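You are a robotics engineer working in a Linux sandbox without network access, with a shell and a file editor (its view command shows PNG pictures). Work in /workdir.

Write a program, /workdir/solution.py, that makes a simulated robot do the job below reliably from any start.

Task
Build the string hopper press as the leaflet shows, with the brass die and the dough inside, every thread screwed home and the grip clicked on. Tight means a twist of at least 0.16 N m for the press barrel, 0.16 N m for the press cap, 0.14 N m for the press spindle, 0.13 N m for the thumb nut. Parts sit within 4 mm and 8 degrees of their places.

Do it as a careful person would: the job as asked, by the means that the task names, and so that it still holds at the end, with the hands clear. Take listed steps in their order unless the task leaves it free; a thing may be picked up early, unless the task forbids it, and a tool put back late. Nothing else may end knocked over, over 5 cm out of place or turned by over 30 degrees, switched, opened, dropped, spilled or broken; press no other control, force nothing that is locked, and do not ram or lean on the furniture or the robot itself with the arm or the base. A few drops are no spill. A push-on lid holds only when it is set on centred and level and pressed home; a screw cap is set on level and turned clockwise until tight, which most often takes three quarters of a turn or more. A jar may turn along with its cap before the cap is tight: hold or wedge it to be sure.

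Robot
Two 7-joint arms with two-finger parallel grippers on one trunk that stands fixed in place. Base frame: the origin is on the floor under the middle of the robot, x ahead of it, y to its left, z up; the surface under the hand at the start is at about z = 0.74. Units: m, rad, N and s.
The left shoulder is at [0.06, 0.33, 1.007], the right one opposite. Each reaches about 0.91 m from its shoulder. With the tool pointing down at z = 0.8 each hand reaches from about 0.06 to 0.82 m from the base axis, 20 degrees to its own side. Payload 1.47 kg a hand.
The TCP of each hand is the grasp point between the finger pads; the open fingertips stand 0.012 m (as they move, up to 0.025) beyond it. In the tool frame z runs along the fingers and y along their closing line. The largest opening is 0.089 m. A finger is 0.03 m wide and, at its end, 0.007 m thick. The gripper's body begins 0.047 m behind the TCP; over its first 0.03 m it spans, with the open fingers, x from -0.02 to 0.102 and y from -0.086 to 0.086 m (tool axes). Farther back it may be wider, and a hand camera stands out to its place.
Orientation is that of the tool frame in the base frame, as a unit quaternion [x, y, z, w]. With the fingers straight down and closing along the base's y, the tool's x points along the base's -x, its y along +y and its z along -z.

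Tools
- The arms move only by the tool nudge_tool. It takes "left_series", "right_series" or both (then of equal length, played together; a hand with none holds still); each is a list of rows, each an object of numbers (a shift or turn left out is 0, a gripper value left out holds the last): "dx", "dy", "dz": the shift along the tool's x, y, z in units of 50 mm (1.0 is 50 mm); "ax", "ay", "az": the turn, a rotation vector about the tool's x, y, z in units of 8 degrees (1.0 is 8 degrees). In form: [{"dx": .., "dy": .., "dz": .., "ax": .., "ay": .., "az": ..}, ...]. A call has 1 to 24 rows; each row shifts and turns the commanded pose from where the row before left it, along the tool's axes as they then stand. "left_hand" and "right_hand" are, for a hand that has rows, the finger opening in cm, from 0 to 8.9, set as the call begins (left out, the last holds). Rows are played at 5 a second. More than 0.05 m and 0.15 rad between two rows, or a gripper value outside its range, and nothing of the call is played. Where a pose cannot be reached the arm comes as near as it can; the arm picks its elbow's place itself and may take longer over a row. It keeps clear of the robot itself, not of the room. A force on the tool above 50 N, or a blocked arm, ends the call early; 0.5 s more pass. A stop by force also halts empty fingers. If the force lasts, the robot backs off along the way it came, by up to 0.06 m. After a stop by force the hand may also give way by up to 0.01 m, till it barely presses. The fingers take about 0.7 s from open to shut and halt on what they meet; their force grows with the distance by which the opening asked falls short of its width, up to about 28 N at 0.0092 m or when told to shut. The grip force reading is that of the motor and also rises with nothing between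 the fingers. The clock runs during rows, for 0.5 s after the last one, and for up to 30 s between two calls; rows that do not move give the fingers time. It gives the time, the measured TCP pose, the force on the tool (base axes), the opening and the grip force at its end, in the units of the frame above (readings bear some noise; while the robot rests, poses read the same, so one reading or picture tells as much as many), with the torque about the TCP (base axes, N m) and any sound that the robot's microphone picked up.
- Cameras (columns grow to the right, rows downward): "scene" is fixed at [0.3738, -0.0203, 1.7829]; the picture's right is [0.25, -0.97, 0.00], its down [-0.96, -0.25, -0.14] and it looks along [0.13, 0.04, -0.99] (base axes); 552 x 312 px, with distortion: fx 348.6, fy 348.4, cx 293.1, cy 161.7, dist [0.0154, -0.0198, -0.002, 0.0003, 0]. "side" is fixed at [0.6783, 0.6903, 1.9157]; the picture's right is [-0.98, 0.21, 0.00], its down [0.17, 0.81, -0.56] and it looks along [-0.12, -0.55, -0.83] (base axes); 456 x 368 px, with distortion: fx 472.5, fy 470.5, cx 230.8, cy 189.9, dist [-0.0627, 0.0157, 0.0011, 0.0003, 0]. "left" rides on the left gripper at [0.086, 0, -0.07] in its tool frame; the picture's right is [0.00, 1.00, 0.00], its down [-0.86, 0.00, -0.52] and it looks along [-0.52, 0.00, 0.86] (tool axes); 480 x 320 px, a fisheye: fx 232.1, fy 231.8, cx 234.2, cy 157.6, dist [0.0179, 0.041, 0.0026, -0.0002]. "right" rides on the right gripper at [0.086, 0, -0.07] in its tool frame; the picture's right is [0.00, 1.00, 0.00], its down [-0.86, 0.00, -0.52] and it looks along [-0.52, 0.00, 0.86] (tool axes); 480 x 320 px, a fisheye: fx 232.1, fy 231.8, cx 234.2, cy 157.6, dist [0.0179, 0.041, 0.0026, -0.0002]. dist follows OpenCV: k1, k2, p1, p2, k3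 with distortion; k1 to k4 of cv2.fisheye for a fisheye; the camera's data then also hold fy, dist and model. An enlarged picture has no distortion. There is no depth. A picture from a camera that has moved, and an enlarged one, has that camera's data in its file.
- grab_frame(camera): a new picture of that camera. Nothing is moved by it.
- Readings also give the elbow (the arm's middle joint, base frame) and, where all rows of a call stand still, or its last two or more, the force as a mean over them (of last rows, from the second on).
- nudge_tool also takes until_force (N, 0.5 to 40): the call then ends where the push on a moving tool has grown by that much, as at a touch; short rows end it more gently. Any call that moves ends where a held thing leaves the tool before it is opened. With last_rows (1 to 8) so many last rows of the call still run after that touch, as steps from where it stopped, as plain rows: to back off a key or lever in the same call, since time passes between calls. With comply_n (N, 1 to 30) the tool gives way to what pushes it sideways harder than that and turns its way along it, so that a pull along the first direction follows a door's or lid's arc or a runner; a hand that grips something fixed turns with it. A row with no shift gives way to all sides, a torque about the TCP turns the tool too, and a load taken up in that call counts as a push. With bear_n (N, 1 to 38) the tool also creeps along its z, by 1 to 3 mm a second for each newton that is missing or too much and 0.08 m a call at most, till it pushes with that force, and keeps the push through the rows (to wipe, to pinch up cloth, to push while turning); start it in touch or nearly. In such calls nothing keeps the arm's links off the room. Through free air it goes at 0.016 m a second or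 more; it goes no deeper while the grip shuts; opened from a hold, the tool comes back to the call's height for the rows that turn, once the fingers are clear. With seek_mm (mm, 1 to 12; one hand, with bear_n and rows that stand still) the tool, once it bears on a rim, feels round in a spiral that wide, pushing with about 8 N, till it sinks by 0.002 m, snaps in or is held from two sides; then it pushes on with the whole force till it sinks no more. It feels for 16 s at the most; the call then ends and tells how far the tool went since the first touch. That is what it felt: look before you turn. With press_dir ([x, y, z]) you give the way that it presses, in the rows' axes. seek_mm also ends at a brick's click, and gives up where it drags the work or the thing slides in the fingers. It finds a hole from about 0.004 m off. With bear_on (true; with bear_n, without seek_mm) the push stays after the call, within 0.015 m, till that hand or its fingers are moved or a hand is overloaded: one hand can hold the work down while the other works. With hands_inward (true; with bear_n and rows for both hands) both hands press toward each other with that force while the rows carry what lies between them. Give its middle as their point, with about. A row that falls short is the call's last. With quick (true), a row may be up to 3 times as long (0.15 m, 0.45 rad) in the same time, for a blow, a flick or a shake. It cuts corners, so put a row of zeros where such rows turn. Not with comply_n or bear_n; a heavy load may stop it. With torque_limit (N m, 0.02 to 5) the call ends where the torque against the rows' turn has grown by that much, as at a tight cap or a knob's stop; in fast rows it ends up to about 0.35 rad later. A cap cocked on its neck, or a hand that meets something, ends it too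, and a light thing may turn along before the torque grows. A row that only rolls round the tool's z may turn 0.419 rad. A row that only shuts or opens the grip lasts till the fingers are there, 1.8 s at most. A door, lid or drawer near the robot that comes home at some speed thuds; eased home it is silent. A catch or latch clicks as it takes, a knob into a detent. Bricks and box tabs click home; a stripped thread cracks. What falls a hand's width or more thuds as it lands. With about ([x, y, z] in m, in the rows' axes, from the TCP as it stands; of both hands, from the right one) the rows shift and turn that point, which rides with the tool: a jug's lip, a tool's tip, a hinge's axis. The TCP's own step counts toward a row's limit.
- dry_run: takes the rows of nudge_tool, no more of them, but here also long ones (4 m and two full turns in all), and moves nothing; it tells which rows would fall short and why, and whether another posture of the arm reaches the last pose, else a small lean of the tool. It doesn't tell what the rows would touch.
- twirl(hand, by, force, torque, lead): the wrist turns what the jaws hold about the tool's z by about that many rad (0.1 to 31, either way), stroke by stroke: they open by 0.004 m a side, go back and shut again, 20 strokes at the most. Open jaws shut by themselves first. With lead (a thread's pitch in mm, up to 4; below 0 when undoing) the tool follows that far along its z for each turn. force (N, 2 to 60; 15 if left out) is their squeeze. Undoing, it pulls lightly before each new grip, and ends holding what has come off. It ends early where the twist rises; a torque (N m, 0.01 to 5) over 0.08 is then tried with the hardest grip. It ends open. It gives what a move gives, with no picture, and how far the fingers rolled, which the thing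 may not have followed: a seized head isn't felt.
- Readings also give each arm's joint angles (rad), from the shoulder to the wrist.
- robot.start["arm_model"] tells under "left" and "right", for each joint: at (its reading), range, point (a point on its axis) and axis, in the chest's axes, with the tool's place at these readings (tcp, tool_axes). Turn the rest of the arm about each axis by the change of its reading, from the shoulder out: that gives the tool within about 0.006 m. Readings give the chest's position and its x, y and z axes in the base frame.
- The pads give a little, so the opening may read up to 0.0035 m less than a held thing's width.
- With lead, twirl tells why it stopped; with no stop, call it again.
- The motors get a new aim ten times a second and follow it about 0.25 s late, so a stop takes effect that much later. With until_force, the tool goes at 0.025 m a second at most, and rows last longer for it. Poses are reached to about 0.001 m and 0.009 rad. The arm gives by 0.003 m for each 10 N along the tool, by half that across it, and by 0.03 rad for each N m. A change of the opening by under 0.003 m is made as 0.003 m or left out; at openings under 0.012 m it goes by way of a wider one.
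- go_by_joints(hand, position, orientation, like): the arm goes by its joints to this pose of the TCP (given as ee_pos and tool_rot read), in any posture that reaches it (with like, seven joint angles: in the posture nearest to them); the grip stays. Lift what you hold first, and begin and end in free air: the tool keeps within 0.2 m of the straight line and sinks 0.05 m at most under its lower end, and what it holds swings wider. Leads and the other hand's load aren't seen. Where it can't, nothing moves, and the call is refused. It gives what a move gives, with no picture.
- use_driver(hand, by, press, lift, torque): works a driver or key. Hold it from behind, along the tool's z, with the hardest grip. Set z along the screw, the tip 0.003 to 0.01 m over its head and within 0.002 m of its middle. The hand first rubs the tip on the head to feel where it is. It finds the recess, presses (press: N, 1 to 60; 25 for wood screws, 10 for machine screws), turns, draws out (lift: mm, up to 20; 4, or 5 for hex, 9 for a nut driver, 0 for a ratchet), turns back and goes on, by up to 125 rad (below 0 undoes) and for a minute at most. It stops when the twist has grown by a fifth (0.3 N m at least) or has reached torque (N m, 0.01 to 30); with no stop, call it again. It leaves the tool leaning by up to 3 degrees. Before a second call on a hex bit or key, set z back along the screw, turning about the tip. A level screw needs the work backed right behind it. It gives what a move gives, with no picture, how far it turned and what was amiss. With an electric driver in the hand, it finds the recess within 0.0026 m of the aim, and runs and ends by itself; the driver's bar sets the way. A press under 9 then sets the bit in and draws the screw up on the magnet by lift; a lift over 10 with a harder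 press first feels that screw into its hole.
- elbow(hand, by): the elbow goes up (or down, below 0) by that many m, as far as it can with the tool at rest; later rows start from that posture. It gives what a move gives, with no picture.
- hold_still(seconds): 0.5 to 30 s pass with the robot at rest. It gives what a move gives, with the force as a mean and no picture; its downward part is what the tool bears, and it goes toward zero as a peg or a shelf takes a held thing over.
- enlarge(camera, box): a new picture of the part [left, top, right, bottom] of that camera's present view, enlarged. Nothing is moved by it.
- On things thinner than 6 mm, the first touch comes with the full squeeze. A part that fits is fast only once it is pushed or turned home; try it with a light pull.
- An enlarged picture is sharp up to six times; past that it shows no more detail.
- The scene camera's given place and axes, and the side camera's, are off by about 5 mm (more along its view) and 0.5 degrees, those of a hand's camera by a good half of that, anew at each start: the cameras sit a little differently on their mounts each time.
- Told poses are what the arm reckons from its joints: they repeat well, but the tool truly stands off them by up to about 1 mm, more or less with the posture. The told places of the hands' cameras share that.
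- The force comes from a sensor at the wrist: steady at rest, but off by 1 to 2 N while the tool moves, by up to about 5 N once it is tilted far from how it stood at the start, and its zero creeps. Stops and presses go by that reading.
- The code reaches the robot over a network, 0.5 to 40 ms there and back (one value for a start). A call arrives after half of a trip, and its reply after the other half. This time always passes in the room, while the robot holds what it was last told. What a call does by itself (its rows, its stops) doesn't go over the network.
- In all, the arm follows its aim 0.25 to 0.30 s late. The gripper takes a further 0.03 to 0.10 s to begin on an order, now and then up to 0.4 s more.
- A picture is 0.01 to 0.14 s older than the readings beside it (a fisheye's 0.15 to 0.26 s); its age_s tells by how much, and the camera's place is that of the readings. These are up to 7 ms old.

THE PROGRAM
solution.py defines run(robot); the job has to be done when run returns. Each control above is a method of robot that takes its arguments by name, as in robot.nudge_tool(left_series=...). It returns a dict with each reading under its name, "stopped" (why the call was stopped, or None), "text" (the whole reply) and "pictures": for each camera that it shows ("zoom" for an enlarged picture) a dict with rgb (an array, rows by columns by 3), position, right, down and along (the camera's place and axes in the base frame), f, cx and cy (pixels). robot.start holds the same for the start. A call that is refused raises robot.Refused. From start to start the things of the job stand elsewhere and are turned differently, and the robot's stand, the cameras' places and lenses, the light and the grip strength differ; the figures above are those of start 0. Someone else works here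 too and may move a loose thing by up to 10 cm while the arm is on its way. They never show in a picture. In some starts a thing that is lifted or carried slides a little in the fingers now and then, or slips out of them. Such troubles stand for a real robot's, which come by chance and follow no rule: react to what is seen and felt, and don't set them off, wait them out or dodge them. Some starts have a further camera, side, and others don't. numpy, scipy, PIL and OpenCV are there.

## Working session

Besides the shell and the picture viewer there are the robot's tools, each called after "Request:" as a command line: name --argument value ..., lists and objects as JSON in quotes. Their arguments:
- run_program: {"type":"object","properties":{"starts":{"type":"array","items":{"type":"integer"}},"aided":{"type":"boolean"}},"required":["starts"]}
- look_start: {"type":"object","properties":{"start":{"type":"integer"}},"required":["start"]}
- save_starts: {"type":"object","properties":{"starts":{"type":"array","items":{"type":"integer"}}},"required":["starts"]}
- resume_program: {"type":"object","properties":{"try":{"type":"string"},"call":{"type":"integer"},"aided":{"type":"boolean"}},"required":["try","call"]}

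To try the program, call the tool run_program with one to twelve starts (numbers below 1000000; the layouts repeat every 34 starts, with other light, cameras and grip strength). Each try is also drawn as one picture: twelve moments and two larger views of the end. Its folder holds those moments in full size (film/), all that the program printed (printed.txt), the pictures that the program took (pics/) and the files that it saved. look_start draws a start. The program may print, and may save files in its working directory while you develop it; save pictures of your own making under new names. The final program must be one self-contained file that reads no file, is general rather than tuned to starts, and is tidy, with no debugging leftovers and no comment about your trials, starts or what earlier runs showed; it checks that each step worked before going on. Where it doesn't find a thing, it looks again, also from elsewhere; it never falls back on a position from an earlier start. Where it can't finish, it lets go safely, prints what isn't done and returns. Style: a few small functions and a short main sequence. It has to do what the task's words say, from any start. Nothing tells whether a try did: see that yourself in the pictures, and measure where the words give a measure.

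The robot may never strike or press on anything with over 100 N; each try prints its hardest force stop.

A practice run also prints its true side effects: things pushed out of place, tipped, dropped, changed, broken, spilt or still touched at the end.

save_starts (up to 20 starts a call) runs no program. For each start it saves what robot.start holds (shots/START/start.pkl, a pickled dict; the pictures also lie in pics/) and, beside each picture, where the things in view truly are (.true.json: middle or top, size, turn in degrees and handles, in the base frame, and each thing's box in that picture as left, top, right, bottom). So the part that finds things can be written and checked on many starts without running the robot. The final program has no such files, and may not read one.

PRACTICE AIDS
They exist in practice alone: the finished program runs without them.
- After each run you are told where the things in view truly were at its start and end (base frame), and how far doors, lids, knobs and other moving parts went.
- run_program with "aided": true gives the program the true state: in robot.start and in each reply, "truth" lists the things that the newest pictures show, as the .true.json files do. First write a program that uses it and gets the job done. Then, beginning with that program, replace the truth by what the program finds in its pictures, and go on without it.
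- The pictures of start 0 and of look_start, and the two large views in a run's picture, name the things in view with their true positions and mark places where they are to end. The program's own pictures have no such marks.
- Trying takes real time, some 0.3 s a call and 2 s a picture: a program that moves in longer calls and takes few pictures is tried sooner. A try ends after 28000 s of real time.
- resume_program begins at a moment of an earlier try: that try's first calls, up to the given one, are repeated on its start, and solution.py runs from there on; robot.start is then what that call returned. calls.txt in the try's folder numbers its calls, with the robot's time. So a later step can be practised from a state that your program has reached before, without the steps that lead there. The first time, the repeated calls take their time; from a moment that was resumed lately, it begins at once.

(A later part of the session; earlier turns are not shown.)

```bash
cd /workdir; cat src/50_job.py
```

```text
# ---------------------------------------------------------------- looking

BOARD_SPOTS = [(0.67, 0.28), (0.67, -0.28), (0.67, 0)]
SURVEYS = ((BOARD_SPOTS, 0), (BOARD_SPOTS[::-1], 0.2), ([(0.76, 0.13), (0.76, -0.13)], 0),
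           ([(0.42, -0.3), (0.42, 0), (0.42, 0.3)], 0), ([(0.62, 0.55), (0.62, -0.55)], 0))


def overviews(cell, spots, back):
    """Pictures of these places on the table, from high above and so far back."""
    points = [np.array([*spot, BOARD_TOP]) for spot in spots]
    offsets = 0.45 * unit(0.45 * Z - (back + np.array([[0], [0.08], [0.16]])) * X)
    return [cell.arms_for(point - MM * Y)[0].look_from(point, 0.27, offsets, np.array([0, 2, 4])) for point in points]


def calibrate(arm):
    """Learns how the hand's camera sits, from pictures of the stand with the wrist turned five ways."""
    neck, views = apply(arm.cell.places[STAND], 0.092 * Z), []
    out = unit((neck - arm.shoulder) * (X + Y))
    for roll, height, back, least in ((-110, 0.06, 0, 0), (0, 0.06, 0, 0), (110, 0.06, 0, 0),
                                      (0, 0.15, 0.05, 0), (0, 0.08, 0, 25)):
        leans = least + np.arange(0, 48, 12)
        axes = turn(np.cross(out, Z) * leans[:, None] * DEG) @ frame(-Z, turn(Z * roll * DEG) @ out)
        arm.go(pose(neck + height * Z - back * out, axes), leans / 10)
        arm.stay(opening=WIDE)
        views.append(arm.look(neck, 0.05))
    arm.lens.correction = np.eye(4)
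    score, where = fit(STAND, arm.cell.places[STAND], views, 0.012, (20, 1, 0.05, 0.01), calibrate=True)
    if score < SURE["iron"]:
        raise Trouble("the stand is not where it was")
    move_press(arm.cell, where)


def move_press(cell, stand):
    shift = stand[:3, 3] - cell.places[STAND][:3, 3]
    cell.places.update({thing: shifted(where, shift) for thing, where in cell.places.items() if cell.on_press(thing)})


def find_loose_things(cell, views):
    """Finds all that is not yet on the press. As long as something is missing, it looks from further
    viewpoints, and thinks again about what it was not sure of."""
    sought = [thing for thing in LOOSE if not cell.on_press(thing)]
    for more in SURVEYS:
        views = views if more is SURVEYS[0] else views + overviews(cell, *more)
        scores = recognise(sought, views, cell.places, cell.refuted)
        if len(scores) == len(sought):
            return
        sought = [thing for thing in sought if scores.get(thing, 0) < 0.8 or thing is STAR_DIE]


def set_up(cell):
    """Finds everything, and has both cameras calibrated."""
    cell.places = {TABLE: pose(TABLE_TOP * Z)}
    views = overviews(cell, *SURVEYS[0])
    learn_board_colour(views)
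    cell.places[STAND] = cell.places[LEGS] = find_stand(views)
    cell.places.update(find_furniture(views))
    for arm in cell.arms[::-1]:
        calibrate(arm)
    cell.places[BOARD] = cell.places[SOCKET] = fit(BOARD, cell.places[BOARD], views, 0.01, (30, 0.01, 0.01, 10))[1]
    find_loose_things(cell, views)


def survey(cell):
    """Finds the press and the loose things anew."""
    views = overviews(cell, *SURVEYS[0])
    stand = find_stand(views, cell.places[STAND])
    if norm((stand - cell.places[STAND])[:2, 3]) > 2.5 * MM:
        move_press(cell, stand)
        inspect(cell.arms[1], STAND)
    find_loose_things(cell, views)


def close_views(arm, thing):
    """Two pictures of the thing from near by, each aslant to its axis."""
    where = arm.cell.places[thing]
    middle, skin = apply(where, thing.middle), apply(where, thing.skin)
    upper = skin[np.argsort(-skin[:, 2])[:len(skin) // 3:3]]
    offsets = np.vstack([0.23 * (heading(np.arange(12) * 30 * DEG) * np.sin(tilt) + Z * np.cos(tilt))
                         for tilt in np.array([25, 38, 50]) * DEG])
    slant = np.arccos(np.abs(unit(offsets) @ where[:3, 2]))
    costs = (np.abs(slant - 38 * DEG) / (25 * DEG) + 0.4 * arm.cell.chance.random(len(offsets))
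             + 6 * hidden(upper, middle + offsets, arm.cell.all_but(thing)))
    one = arm.look_from(middle, thing.radius + 0.02, offsets, costs)
    costs += np.maximum(55 * DEG - angle_between(offsets, one.eye - middle), 0) / (8 * DEG)
    return [one, arm.look_from(middle, thing.radius + 0.02, offsets, costs)]


def sightings(cell, thing, views):
    """Rated poses of a thing that was last seen loose, or on the press; there it is likeliest upright."""
    where = cell.places[thing]
    if thing is STAND or not cell.on_press(thing):
        return candidates(thing, views, cell.places, 0 if thing is STAND else 5, [where])
    found = candidates(thing, views, cell.places, 0, [] if thing in cell.mounted else [where])
    for height, angle in itertools.product({thing.seat, thing.home}, range(0, 360 // thing.folds, 6) if thing.folds else [0]):
        upright = pose(seat(cell, thing, height)[:3, 3], frame(Z, turn(Z * angle * DEG) @ where[:3, 0]))
        score, upright = fit(thing, upright, views, 3.5 * MM, (1.5, 2, 0.3, 10))
        found.append((score + 0.12, thing, upright))
    lowest = apply(seat(cell, thing, thing.home - 3.5), thing.middle)[2]
    return [(score - 0.4 * (apply(where, thing.middle)[2] < lowest), thing, where) for score, _, where in found]


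def inspect(arm, thing):
    """Measures the thing's pose from near by, and that of its loose neighbours."""
    cell, views = arm.cell, close_views(arm, thing)
    score, _, where = max(sightings(cell, thing, views), key=first)
    if score < SURE[thing.stuff]:
        if thing not in cell.mounted:
            cell.refuted.append((thing, apply(cell.places.pop(thing), thing.middle)))
        raise Trouble(f"the {thing.name} is not where it was")
    if thing is STAND:
        return move_press(cell, where)
    if thing is DOUGH and where[:3, 2] @ (unit(arm.shoulder - where[:3, 3]) * (X + Y) / 2 + Z) < 0:
        where = flipped(thing, where)
    cell.places[thing] = where
    for other, at in cell.all_but(thing).items():
        if other in LOOSE and not cell.on_press(other) and norm((at - where)[:3, 3]) < 0.1:
            score, at = fit(other, at, views, 5 * MM, (3, 1, 3, 3))
            if score > SURE[other.stuff] + 0.15:
                cell.places[other] = at


def is_at(cell, part, height, within):
    """Whether the part was seen upright on the press at that height, within so many mm."""
    where = cell.places[part]
    off = where[:3, 3] - seat(cell, part, height)[:3, 3]
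    tilt = angle_between(where[:3, 2], Z) / DEG
    return norm(off[:2]) < 3.5 * MM and abs(off[2]) < within * MM and tilt < (13 if part.radius < 0.02 or part is CRANK else 7)


def measure_load(arm):
    """Finds how the part sits in the fingers: it may have slid on their pads, or swung between them.
    The further a pose is from the expected one, the more clearly the picture has to show it."""
    def belief(sighting):
        score, where = sighting
        slide = norm(apply(where @ inverse(held), pinch) - pinch)
        return score - angle_between(where[:3, 2], held[:3, 2]) / (60 * DEG) - slide / 0.05

    part, held, closing = arm.load.part, arm.held, arm.tool[:3, 1]
    views = [arm.look(apply(held, part.middle), part.radius + 0.012)]
    pinch = apply(arm.tool, (fingertip(arm.opening) - 0.008) * Z)
    slid = [shifted(turned(held, closing * angle * DEG, pinch), -drop * MM * Z)
            for angle in range(-24, 25, 12) for drop in (0, 5, 10)]
    where = max((fit(part, guess, views, 4 * MM, (2, 0.3, 1, 5), closing) for guess in slid), key=belief)[1]
    arm.load = arm.load._replace(grip=inverse(where) @ arm.tool)


def measure_press(arm, part):
    """Measures, from where the hand is, the part onto which this one goes."""
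    cell, below = arm.cell, part.onto
    view = arm.look(seat(cell, part, part.sunk)[:3, 3], 0.045)
    score, where = fit(below, cell.places[below], [view], 4 * MM, (3, 0.3, 0.01, 1))
    if score < SURE[below.stuff] - 0.15:
        raise Trouble(f"the {below.name} is not where it was")
    cell.places[below] = where


# ---------------------------------------------------------------- handling

def come_to(arm, tool):
    """Travels to a pose that has been planned as free."""
    arm.other.park()
    joints, awkward = arm.solve(tool[None])
    if np.isinf(awkward[0]):
        raise Trouble(f"out of the {arm.name} arm's reach")
    arm.travel(joints[0])


def approach(arm, hold):
    """Brings the open fingers round the part, after a last look at it."""
    part, places = hold.part, arm.cell.places
    arm.stay(opening=hold.opening)
    come_to(arm, backed(places[part] @ hold.grip, STANDOFF))
    arm.stay()
    view = arm.look(apply(places[part], part.middle), part.radius + 0.012)
    score, places[part] = fit(part, places[part], [view], 3 * MM, (2, 0.3, 0.5, 1))
    if score < SURE[part.stuff] - 0.15:
        raise Trouble(f"the {part.name} is not where it was")
    goal = places[part] @ hold.grip
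    arm.line(backed(goal, STANDOFF - 0.01))
    if arm.line(goal, step=0.005, until_force=5) and norm((arm.tool - goal)[:3, 3]) > 2.5 * MM:
        raise Trouble(f"the fingers met something beside the {part.name}")


def grasp(arm, hold):
    """Takes hold of the part; the dough gently."""
    approach(arm, hold)
    soft = hold.part is DOUGH
    if arm.stay(2, opening=hold.width - 4.6 * MM if soft else 0):
        arm.stay(2, opening=hold.width - 4.6 * MM if soft else 0)
    if arm.read("grip_force") < 1 if soft else not -4.5 * MM < arm.opening - hold.width < 2.5 * MM:
        arm.stay(opening=hold.opening)
        raise Trouble(f"the fingers missed the {hold.part.name}")
    arm.load = hold._replace(grip=inverse(arm.cell.places.pop(hold.part)) @ arm.tool)


def back_off(arm):
    """Draws the empty hand back. If the fingers catch on something, it tries them narrower and wider."""
    goal, opening = backed(arm.tool, STANDOFF), arm.opening
    for change in (0, -0.008, 0.01):
        if change:
            arm.stay(2, opening=np.clip(opening + change, 0, WIDE))
        if not arm.line(goal, step=0.005, until_force=7):
            return
    raise Trouble(f"the {arm.name} hand is caught")


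def release(arm):
    """Lets go of the load and backs off."""
    hold, arm.cell.places[arm.load.part] = arm.load, arm.held
    arm.load = None
    arm.stay(2, opening=hold.opening)
    back_off(arm)


def pick(cell, part):
    """Lifts the part with the arm that can do so best, and gives that arm."""
    ways = []
    for arm in cell.arms_for(cell.places[part][:3, 3]):
        arm.other.park()
        cost, hold = plan_hold(arm, part)
        if hold and cost < 8 and part is not STAND and plan_seat(arm, hold) is None:
            cost += 8
        ways.append((cost + len(ways), arm, hold))
        if cost < 6.5:
            break
    _, arm, hold = min(ways, key=first)
    if hold is None:
        raise Trouble(f"no way to take hold of the {part.name}")
    grasp(arm, hold)
    if part is not STAND:
        arm.line(shifted(arm.tool, LIFT * Z), step=0.012)
    return arm


def set_down(arm):
    """Puts the load on a free spot, turned as far toward upright as the wrist allows."""
    goal = plan_rest(arm) @ arm.load.grip
    come_to(arm, shifted(goal, LIFT * Z))
    arm.line(shifted(goal, 0.012 * Z), step=0.012)
    arm.line(shifted(goal, -2 * MM * Z), step=0.004, until_force=3.5)
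    release(arm)


def lower(arm, goal):
    """Lowers the load gently into its place, feeling round for it if it meets the rim. Tells whether it sank."""
    part = arm.load.part
    for force in (2, 3, 4):
        if force > 2:
            arm.stay(3, bear_n=force, seek_mm=4, press_dir=(-Z @ arm.tool[:3, :3]).tolist())
        height = arm.held[2, 3] - goal[2, 3] + (part.sunk == part.seat) * 7.5 * MM
        arm.line(shifted(arm.tool, -height * Z), step=MM, until_force=force)
        off = (arm.held - goal)[:3, 3]
        if off[2] < 2.6 * MM or norm(off[:2]) > 3.5 * MM:
            return norm(off[:2]) < 3.5 * MM and off[2] > -6.5 * MM
    return False


def hover(arm, goal):
    """Carries the load to near its place on the press, such that the camera sees both."""
    part, grip = arm.load[:2]
    entry = shifted(goal, (part.entry - part.sunk) * MM * Z)
    steps = np.linspace(-0.1, 0.1, 9)
    shifts = np.array(list(itertools.product(steps, steps, (0.03, 0.06))))
    tools = shifted(entry @ grip, shifts)
    rim = apply(inverse(tools), entry[:3, 3] + circle(part.bands[0].radius * MM + 0.004, -0.005, 0.01))
    in_hand = {hand_shape(round(arm.opening / MM))[0]: np.eye(4), part: inverse(grip)}
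    astray = angle_between(rim.mean(axis=1) - arm.camera[:3, 3], arm.camera[:3, 2]) / (29 * DEG)
    arm.go(tools, 7 * hidden(rim, arm.camera[:3, 3], in_hand, 3 * MM) + astray**4 + norm(shifts) / 0.05)
    arm.stay()


def set_on(arm, goal):
    """Sets the load on the press, near the goal. Beside the press, both are measured from the one camera."""
    cell, part = arm.cell, arm.load.part
    rise = (part.entry - part.sunk) * MM
    for twist in (0, 4, -4, 0):
        hover(arm, goal)
        if part is not DOUGH and arm.opening > 9 * MM:  # else it is squeezed out of shape, or hidden by the fingers
            measure_load(arm)
        if not arm.loaded or angle_between(arm.held[:3, 2], Z) > 30 * DEG:
            raise Trouble(f"the {part.name} has slipped in the fingers")
        measure_press(arm, part)
        poses = seats(cell, part)[0]
        goal = poses[(poses[:, :3, 0] @ arm.held[:3, 0]).argmax()]
        goal = pose(goal[:3, 3], goal[:3, :3] @ turn(Z * twist * DEG) if part is CRANK else frame(Z, arm.held[:3, 0]))
        for height in (rise + 0.025, rise + 6 * MM, rise + 4 * MM):
            arm.line(shifted(goal @ arm.load.grip, height * Z), step=0.012)
        if lower(arm, goal):
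            release(arm)
            cell.places[part] = shifted(goal, (part.seat - part.sunk) * MM * Z)
            return
        arm.line(shifted(arm.tool, (rise + 0.02) * Z), step=0.012)
    raise Trouble(f"the {part.name} does not go on")


def bring_near(cell):
    """Slides the stand, which is too heavy to lift, as far as it takes to work on it from above."""
    for _ in range(3):
        shift, height = plan_slide(cell), cell.places[STAND][2, 3]
        if not shift.any():
            return
        arm = pick(cell, STAND)
        try:
            arm.line(shifted(arm.tool, shift + 3 * MM * unit(shift)), step=0.008)
        finally:
            cell.places[LEGS] = pose([*arm.held[:2, 3], height])
            release(arm)
            cell.places[STAND] = cell.places[LEGS]
        inspect(arm, STAND)


def from_above(cell, part, grip, width):
    """The arm and the hold, turned about the part's axis, with which the part is best reached from above."""
    grips, opening = spins(24) @ grip, min(width + 0.012, WIDE)
    for arm in sorted(cell.arms, key=lambda arm: norm(arm.tool[:3, 3] - cell.places[part][:3, 3])):
        arm.other.park()
        tools = cell.places[part] @ grips
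        cost, k = choose(arm, tools, np.abs(arm.solve(tools)[0][:, 6]) / 2, width, opening, cell.all_but(part))
        if np.isfinite(cost):
            return arm, Hold(part, grips[k], width, opening)
    raise Trouble(f"the {part.name} is out of reach")


def screw(cell, part):
    """Turns the part till it is tight. Gives the arm that did so."""
    band = part.bands[0]
    height = max(band.low + 1.5, band.high - 22) * MM + fingertip(2 * band.radius * MM)
    arm, hold = from_above(cell, part, pose(height * Z, frame(-Z, X)), 2 * band.radius * MM)
    approach(arm, hold)
    start = arm.tool
    for _ in range(4):
        text = cell.call("twirl", hand=arm.name, by=20, force=20, torque=part.twist, lead=part.pitch)["text"]
        if "stopped" in text:
            break
    cell.places[part] = shifted(cell.places[part], (arm.tool - start)[2, 3] * Z)
    back_off(arm)
    if "rose to the torque" not in text:
        raise Trouble(f"the {part.name} does not get tight")
    return arm


def click(cell, part):
    """Presses the part down with shut fingers till it is heard to snap. Gives the arm that did so."""
    arm, hold = from_above(cell, part, pose((part.hull[:, 2].max() + 0.008 + fingertip(0)) * Z, frame(-Z, X)), 0)
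    above = cell.places[part] @ hold.grip
    arm.stay(opening=0)
    come_to(arm, backed(above, STANDOFF))
    arm.line(above, step=0.012)
    for force in (14, 24, 36):
        if "snap" not in cell.heard:
            arm.line(shifted(above, -0.03 * Z), step=0.002, until_force=force)
            arm.line(above, step=0.005)
    arm.line(backed(above, STANDOFF), step=0.015)
    if "snap" not in cell.heard:
        raise Trouble(f"the {part.name} does not click")
    return arm


# ---------------------------------------------------------------- the job

def may_roll_off(cell, part):
    """Whether the part lies on its round side at the board's far edge, where a jog would send it out of reach."""
    where = cell.places[part]
    gap = apply(inverse(cell.places[BOARD]) @ where, part.middle)[0] - BOARD.hull[:, 0].max()
    return part in (BARREL, DOUGH, GRIP) and abs(where[2, 2]) < 0.5 and abs(gap) < 0.015


def lies_behind(cell, part):
    """Whether the part lies so far behind the press that this, half built, would be in the arm's way."""
    middle = apply(cell.places[part], part.middle)
    shoulder = cell.arms_for(middle)[0].shoulder
    way = (middle - shoulder) * (X + Y)
    aside = np.cross(unit(way), cell.places[STAND][:3, 3] - shoulder)[2]
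    return part not in (DIE, BARREL) and norm(way) > 0.77 and abs(aside) < 0.08


def fetch(cell, at_risk):
    """Takes the parts that are at this risk to free spots."""
    for part in PARTS:
        if part in cell.places and at_risk(cell, part):
            inspect(cell.arms_for(cell.places[part][:3, 3])[0], part)
            set_down(pick(cell, part))


def place(cell, part):
    """Gets the part from wherever it lies to its seat on the press."""
    if part not in cell.places:
        cell.places[part] = seat(cell, part, part.seat)
    arm = cell.arms_for(cell.places[part][:3, 3])[0]
    for _ in range(6):
        inspect(arm, part)
        if is_at(cell, part, (part.seat + part.home) / 2, 3 + (part.seat - part.home) / 2):
            return
        arm = pick(cell, part)
        goal = plan_seat(arm, arm.load)
        if goal is None:
            set_down(arm)
        else:
            set_on(arm, goal)
    raise Trouble(f"the {part.name} does not stay in place")


def mount(cell, part):
    """Does one step of the leaflet and checks it."""
    if part is GRIP:
        inspect(cell.arms[1], CRANK)
    place(cell, part)
    if part.pitch or part is GRIP:
        cell.places[part] = pose(cell.places[part][:3, 3], frame(Z, cell.places[part][:3, 0]))
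        inspect((screw if part.pitch else click)(cell, part), part)
        if not is_at(cell, part, part.home, 2.5):
            raise Trouble(f"the {part.name} is not home")
    if part is not CRANK:
        cell.places[part] = pose(cell.places[part][:3, 3], frame(Z, cell.places[part][:3, 0]))
    cell.mounted.append(part)


def check_threads(cell):
    """Tries the thumb nut once more: its twist passes through every thread of the press."""
    screw(cell, NUT)


def clear_hands(cell):
    """Sets down what the hands hold and parks them."""
    for arm in cell.arms:
        if np.abs(arm.joints - PARKED).max() > 0.3:
            if arm.loaded:
                arm.line(shifted(arm.tool, 0.03 * Z), step=0.012)
                set_down(arm)
            elif arm.tool[2, 3] < (0.9 if arm.in_the_clear else 1.05):
                arm.load = None
                back_off(arm)
            arm.load = None
            arm.park()


def persist(cell, step, *arguments):
    """Does a step; after a mishap, clears the hands, looks round and does it again. Tells whether it worked."""
    for attempt in range(12):
        try:
            if attempt:
                clear_hands(cell)
                if step is not set_up:
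                    survey(cell)
            step(cell, *arguments)
            return True
        except Exception as trouble:
            print(f"Trouble: {trouble}")
    return False


def run(robot):
    cell = Cell(robot)
    if persist(cell, set_up):
        persist(cell, fetch, may_roll_off)
        persist(cell, bring_near)
        persist(cell, fetch, lies_behind)
        if all(persist(cell, mount, part) for part in PARTS) and not persist(cell, check_threads):
            print("Not done: the last check that the threads are tight")
    persist(cell, clear_hands)
    for part in PARTS:
        if part not in cell.mounted:
            print(f"Not done: the {part.name} is not mounted")
```

```bash
cd /workdir; cat src/00_head.py src/10_shapes.py src/15_things.py
```

```text
"""Builds the string hopper press.

The hand cameras find each thing by fitting its known shape to their pictures. The heavy stand is
slid into reach of both arms. Each part is picked (and set down again if it needs turning over),
measured in the fingers, set on by feel, screwed or clicked home, and checked by sight.
"""
import itertools
from contextlib import suppress
from dataclasses import dataclass, field, replace
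from functools import cache, cached_property
from operator import itemgetter
from typing import NamedTuple

import cv2
import numpy as np
from scipy import ndimage
from scipy.spatial.transform import Rotation

MM = 0.001
DEG = np.pi / 180
X, Y, Z = np.eye(3)
TABLE_TOP, BOARD_TOP = 0.74, 0.75
first = itemgetter(0)


class Trouble(Exception):
    """A step that did not work."""


# ---------------------------------------------------------------- poses (4 x 4 matrices, or stacks of them)

def norm(vectors):
    return np.sqrt(np.einsum("...i,...i", vectors, vectors))


def unit(vectors):
    return vectors / (norm(vectors)[..., None] + 1e-12)


def turn(vectors):
    return Rotation.from_rotvec(vectors).as_matrix()


def pose(place=(0, 0, 0), axes=np.eye(3)):
    result = np.zeros(np.broadcast_shapes(np.shape(place)[:-1], np.shape(axes)[:-2]) + (4, 4))
    result[..., :3, :3], result[..., :3, 3], result[..., 3, 3] = axes, place, 1
    return result


def frame(z, x=(0.8, 0.6, 0.01)):
    """Axes with this z and, as nearly as can be, this x."""
    y = unit(np.cross(z, x))
    return np.column_stack([np.cross(y, unit(z)), y, unit(z)])


def heading(angles):
    return np.stack([np.cos(angles), np.sin(angles), np.zeros_like(angles)], axis=-1)


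def spins(count):
    """Turns about z, evenly spaced."""
    return pose(axes=turn(np.arange(count)[:, None] * Z * 2 * np.pi / count))


def apply(matrix, points):
    if matrix.ndim == 2:
        return points @ matrix[:3, :3].T + matrix[:3, 3]
    return points @ matrix[..., :3, :3].swapaxes(-1, -2) + matrix[..., None, :3, 3]


def inverse(matrix):
    return np.linalg.inv(matrix)


def shifted(matrix, shift):
    return pose(shift) @ matrix


def turned(matrix, vector, about):
    return pose(about, turn(vector)) @ shifted(matrix, -about)


def angle_between(a, b):
    return np.arccos(np.clip(np.sum(unit(a) * unit(b), axis=-1), -1, 1))


def turn_between(a, b):
    """The rotation vector, in the axes of pose a, that leads to pose b."""
    return Rotation.from_matrix(a[..., :3, :3].swapaxes(-1, -2) @ b[..., :3, :3]).as_rotvec()


def spaced(a, b, step):
    """Points from a to b, at most step apart."""
    return np.linspace(a, b, int(np.ceil(np.linalg.norm(np.subtract(b, a)) / step)) + 1)


# ---------------------------------------------------------------- shapes (sizes given in mm)

def circle(radius, height, step):
    count = int(2 * np.pi * radius / step) + 1
    return radius * heading(np.arange(count) * 2 * np.pi / count) + height * Z


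def straight_edge(a, b, step):
    points = spaced(a, b, step)
    return (points[1:] + points[:-1]) / 2, unit(np.diff(points, axis=0)), np.full(len(points) - 1, True)


class Lathed:
    """A solid of revolution; its profile lists (radius, height) from the bottom round to the top."""

    def __init__(self, *profile, at=(0, 0, 0)):
        self.profile, self.centre = np.array(profile) * MM, np.array(at) * MM
        self.faces = list(zip(self.profile, self.profile[1:]))
        self.hulls = [self.centre + np.vstack([circle(r, z, r / 5 + 1e-6) for r, z in face]) for face in self.faces]
        section = np.zeros(np.int32(np.max(profile, axis=0)[::-1] * 5 + 200), np.uint8)
        cv2.fillPoly(section, [np.int32(np.array(profile) * 40 + [0, 800])], 1, shift=3)
        outside, inside = ndimage.distance_transform_edt(1 - section), ndimage.distance_transform_edt(section)
        self.table = (outside - np.maximum(inside - 1, 0)) * 0.2 * MM

    def distance(self, points):
        local = (points - self.centre) * 5000
        row, column = local[..., 2] + 100.5, norm(local[..., :2]) + 0.5
        i, j = np.clip(row, 0, len(self.table) - 1), np.minimum(column, self.table.shape[1] - 1)
        return self.table[i.astype(int), j.astype(int)] + np.hypot(row - i, column - j) / 5000

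    def skin(self, step):
        return self.centre + np.vstack([circle(r, z, step) for a, b in self.faces for r, z in spaced(a, b, step)[1:]])

    def edges(self, eye, step):
        """Points on the rims and on the outline as seen from eye, the edge's direction there, and
        whether it is sharp."""
        eye = eye - self.centre
        for (before, (r, z)), (_, after) in zip(self.faces, self.faces[1:] + self.faces[:1]):
            if r > 0:
                ring, bend = circle(r, z, step), angle_between((r, z) - before, after - (r, z))
                yield self.centre + ring, unit(np.cross(Z, ring)), np.full(len(ring), bend > 0.6)
        for (r0, z0), (r1, z1) in self.faces:
            reach = (z1 - z0) * np.hypot(eye[0], eye[1])
            lean = (z1 - z0) * r0 + (r1 - r0) * (eye[2] - z0)
            if abs(lean) < reach:
                for out in heading(np.arctan2(eye[1], eye[0]) + np.array([-1, 1]) * np.arccos(lean / reach)):
                    yield straight_edge(self.centre + r0 * out + z0 * Z, self.centre + r1 * out + z1 * Z, step)


class Block:
    """A box that spans these ranges."""

    def __init__(self, x, y, z):
        self.low, self.high = np.sort([x, y, z]).T * MM
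        self.hulls = [np.array(list(itertools.product(*zip(self.low, self.high))))]

    def distance(self, points):
        beyond = np.maximum(self.low - points, points - self.high)
        return norm(np.maximum(beyond, 0)) + np.minimum(beyond.max(axis=-1), 0)

    def skin(self, step):
        points = np.array(list(itertools.product(*(spaced(a, b, step) for a, b in zip(self.low, self.high)))))
        return points[self.distance(points) > -1e-6]

    def edges(self, eye, step):
        for a, b in itertools.combinations(self.hulls[0], 2):
            if np.sum(a != b) == 1:
                yield straight_edge(a, b, step)


@dataclass(eq=False)
class Thing:
    """A rigid shape. Its marks are shapes that only lend it edges; its leans are the ways it may
    rest, as turns (degrees) about its x and y; it looks the same in so many turns about z (0: all)."""
    name: str
    stuff: str
    solids: list
    marks: list = ()
    leans: list = ((0, 0),)
    folds: int = 0

    @cached_property
    def hull(self):
        return np.vstack([hull for solid in self.solids for hull in solid.hulls])

    @cached_property
    def hull_starts(self):
        return np.cumsum([len(hull) for solid in self.solids for hull in solid.hulls])[:-1]

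    @cached_property
    def middle(self):
        return (self.hull.min(axis=0) + self.hull.max(axis=0)) / 2

    @cached_property
    def radius(self):
        return norm(self.hull - self.middle).max()

    @cached_property
    def skin(self):
        return np.vstack([solid.skin(self.radius / 4) for solid in self.solids])

    @cached_property
    def rests(self):
        return Rotation.from_euler("xy", self.leans, degrees=True).as_matrix()

    @cached_property
    def tilts(self):
        return angle_between(self.rests[:, 2], Z)

    @cached_property
    def attitudes(self):
        """The axes with which it may rest."""
        turns = spins(4 * round(self.radius / 0.005))[:, :3, :3]
        return np.vstack([turns[:None if self.folds == 1 or lean[0] % 180 else 1] @ rest
                          for lean, rest in zip(self.leans, self.rests)])

    def distance(self, points):
        return np.min([solid.distance(points) for solid in self.solids], axis=0)

    def edges(self, eye, step):
        edges = (edge for shape in (*self.solids, *self.marks) for edge in shape.edges(eye, step))
        return map(np.concatenate, zip(*edges))

    def resting(self, axes, place):
        """The pose with these axes in which it rests on that place."""
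        lowest = np.min(self.hull @ axes[..., 2, :, None], axis=-2)
        return pose(place - (axes @ self.middle) * (X + Y) - lowest * Z, axes)


def distance_to(things, points, limit=0.06):
    """How far the points are from the nearest of these things (a dict of poses), up to a limit."""
    result = np.full(points.shape[:-1], limit)
    low, high = points.reshape(-1, 3).min(axis=0, initial=9), points.reshape(-1, 3).max(axis=0, initial=-9)
    for thing, where in things.items():
        middle, reach = apply(where, thing.middle), thing.radius + limit
        if norm(middle - np.clip(middle, low, high)) < reach:
            near = norm(points - middle) < reach
            result[near] = np.minimum(result[near], thing.distance(apply(inverse(where), points[near])))
    return result


def hidden(points, eyes, things, margin=0):
    """The share of the points that these things hide from an eye; both may come in stacks."""
    rays = points[..., None, :] + (eyes[..., None, :] - points)[..., None, :] * np.linspace(0.15, 0.95, 32)[:, None]**2
    return np.mean(distance_to(things, rays, margin + MM).min(axis=-1) < margin, axis=-1)


# ---------------------------------------------------------------- the things of the job (mm, upright)

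class Band(NamedTuple):
    """A cylinder at which a part can be pinched; it may stand off the part's origin along x, and be
    pinched along x instead of y."""
    radius: float
    low: float
    high: float
    x: float = 0
    lengthwise: bool = False


@dataclass(eq=False)
class Part(Thing):
    """A part that goes onto another. Its underside meets the press at the height entry over the stand's
    foot, is lowered in the fingers to sunk, comes to rest at seat and ends at home. Meanwhile the
    fingers have to stay above its own height free. A thread is done up with so much twist (N m)."""
    bands: list = ()
    onto: Thing = None
    entry: float = 0
    sunk: float = 0
    seat: float = 0
    home: float = 0
    free: float = -4
    pitch: float = 0
    twist: float = 0


def tilts(*degrees):
    return [(angle, 0) for angle in degrees]


TABLE = Thing("table", "wood", [Block((-2000, 2000), (-2000, 2000), (-40, 0))])
BOARD = Thing("board", "wood", [Block((-150, 150), (-300, 300), (0, 10))])
SOCKET = Thing("board's socket", "wood", [Lathed((6.5, 0), (22, 0), (22, 24), (6.5, 24), (6.5, 0), at=(85, -150, 10))])
WALLS = Thing("walls and shelf", "pale", [Block((-900, 900), (side * 790, side * 900), (0, 2000)) for side in (-1, 1)]
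              + [Block((370, 900), (-900, 900), (0, 2000)), Block((160, 900), (-900, 900), (590, 2000))])
LEAFLET = Thing("leaflet", "pale", [Block((0, 100), (-212, 212), (0, 305))])
STAND = Part("stand", "iron", [
    Lathed((0, 0), (80, 0), (80, 6.3), (0, 6.3)),
    Lathed((20.3, 67), (40, 67), (40, 80), (24.3, 80), (24.3, 92), (20.3, 92), (20.3, 67))],
    bands=[Band(24.3, 80, 92)])
LEGS = Thing("stand's legs", "iron", [Lathed((0, 6), (75, 6), (75, 48), (46, 77), (0, 77))])
STAR_DIE = Thing("star die", "pale", [Lathed((0, 0), (19, 0), (19, 6.3), (23.7, 6.3), (23.7, 14), (0, 14))])

DIE = Part("brass die", "brass", STAR_DIE.solids,
           leans=tilts(0, 25, 50, 72, 155, 180), bands=[Band(23.8, 6.3, 14), Band(19, 0, 6)],
           onto=STAND, entry=92, sunk=88, seat=86, home=86, free=2.5)
BARREL = Part("barrel", "brass", [
    Lathed((24.6, 0), (28.5, 0), (28.5, 18.8), (24.4, 25.2), (24.4, 85), (21.2, 85), (21.2, 20), (24.6, 20), (24.6, 0))],
    leans=tilts(0, 94, 180), bands=[Band(24.4, 26, 85), Band(28.6, 0, 18)],
    onto=DIE, entry=100, sunk=86.5, seat=86.5, home=80, pitch=1.5, twist=0.23)
DOUGH = Part("dough", "pale", [Lathed((0, 0), (17, 0), (19.8, 3), (19.8, 41), (17, 44), (0, 44))],
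             leans=tilts(0, 20, 90), bands=[Band(19.8, 3, 41)],
             onto=BARREL, entry=165, sunk=145, seat=100, home=100, free=20)
PISTON = Part("piston", "brass", [Lathed((0, 0), (20.5, 0), (20.5, 5.7), (6.9, 5.7), (6.9, 19.4), (0, 19.4))],
              leans=tilts(0, 25, 50, 68, 133, 180), bands=[Band(7, 6, 19.4), Band(20.5, 0, 5.7)],
              onto=BARREL, entry=165, sunk=157, seat=144, home=144, free=8)
CAP = Part("cap", "brass", [
    Lathed((24.6, 0), (28, 0), (28, 17), (13.4, 17), (12, 19.8), (12, 33.6), (5.1, 33.6), (5.1, 12), (24.6, 12), (24.6, 0))],
    leans=tilts(0, 25, 45, 90, 135, 180), bands=[Band(11.8, 19.5, 33), Band(28.6, 0, 17)],
    onto=BARREL, entry=165, sunk=159, seat=159, home=153, pitch=2, twist=0.23)
SPINDLE = Part("spindle", "pale", [
    Lathed((0, 1), (5.7, 1), (5.7, 40), (11.8, 40), (11.8, 52), (0, 52)), Block((-4.5, 4.5), (-4.5, 4.5), (52, 63.3)),
    Lathed((0, 63.3), (2.7, 63.3), (2.7, 74.3), (0, 74.3))],
    leans=tilts(80, 66, 105, 0), folds=4, bands=[Band(12.2, 40, 52), Band(5.7, 1, 40), Band(2.9, 63.3, 74.3)],
    onto=CAP, entry=187, sunk=177, seat=177, home=165, free=10, pitch=3, twist=0.21)
PIN = 58
CRANK = Part("crank", "brass", [
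    Lathed((0, 0), (10.4, 0), (10.4, 12), (0, 12)), Block((9, 50), (-5.2, 5.2), (0, 8)),
    Lathed((0, 0), (9.4, 0), (9.4, 8), (3.8, 8), (3.8, 23), (0, 23), at=(PIN, 0, 0))],
    marks=[Block((-5.2, 5.2), (-5.2, 5.2), (11, 12))],
    leans=[*tilts(0, 25, -25, 45, -45, 90, -90), (0, 15), (0, -15), (0, 35), (0, -35), (180, -10)], folds=1,
    bands=[Band(10.4, 0, 12), Band(38.9, 0, 8, x=28.5, lengthwise=True)],
    onto=SPINDLE, entry=240.5, sunk=217, seat=217, home=217, free=0)
NUT = Part("thumb nut", "brass", [
    Lathed((0, 10), (3.2, 10), (3.2, 0.3), (9.8, 0.3), (10.8, 1.6), (10.8, 11.5), (8.1, 16.5), (0, 17.6))],
    leans=tilts(0, 25, 90, 155, 180), bands=[Band(10.8, 1, 11.5)],
    onto=SPINDLE, entry=240.5, sunk=235, seat=235, home=229, pitch=1, twist=0.19)
GRIP = Part("grip", "red", [Lathed((0, 16), (4.2, 16), (4.2, 1), (9.4, 1), (10.4, 7), (11.1, 25.4), (9.3, 33), (0, 33))],
            leans=tilts(0, 70, 88, 110, 180), bands=[Band(11.2, 8, 27)],
            onto=CRANK, entry=241, sunk=228, seat=226, home=225, free=0)
PARTS = (DIE, BARREL, DOUGH, PISTON, CAP, SPINDLE, CRANK, NUT, GRIP)
LOOSE = (*PARTS, STAR_DIE)


def fingertip(opening):
    """How far the fingertips stand beyond the TCP."""
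    return np.sqrt(0.055**2 - (opening / 2 - 0.0089)**2) - 0.030


@cache
def hand_shape(opening):
    """The gripper at an opening in whole mm, in the tool's frame, and the points that stand for it."""
    tip, half = fingertip(opening * MM) / MM, opening / 2
    fingers, bulk = [], [Block((-22, 22), (-52, 52), (-80, -44))]
    for side in (-1, 1):
        fingers += [Block((-15.5, 15.5), (side * half, side * (half + 7)), (tip - 10, tip)),
                    Block((-15.5, 15.5), (side * half, side * (half + 13)), (tip - 38, tip - 10))]
        bulk += [Block((-16, 16), (side * (half + 6), side * (half + 22)), (tip - 52, tip - 38)),
                 Block((-8, 8), (side * (half + 15), side * (55 + 0.35 * opening)), (-75, -30))]
    behind = [Block((-58, 37), (-45, 45), (-150, -80)), Block((40, 104), (-20, 20), (-105, -50))]
    fine = np.vstack([block.skin(5.3 * MM) for block in fingers])
    coarse = np.vstack([block.skin(17 * MM) for block in bulk + behind])
    margins = np.r_[np.zeros(len(fine)), np.full(len(coarse), 5 * MM)]
    return Thing("hand", "iron", fingers + bulk), np.vstack([fine, coarse]), margins
```

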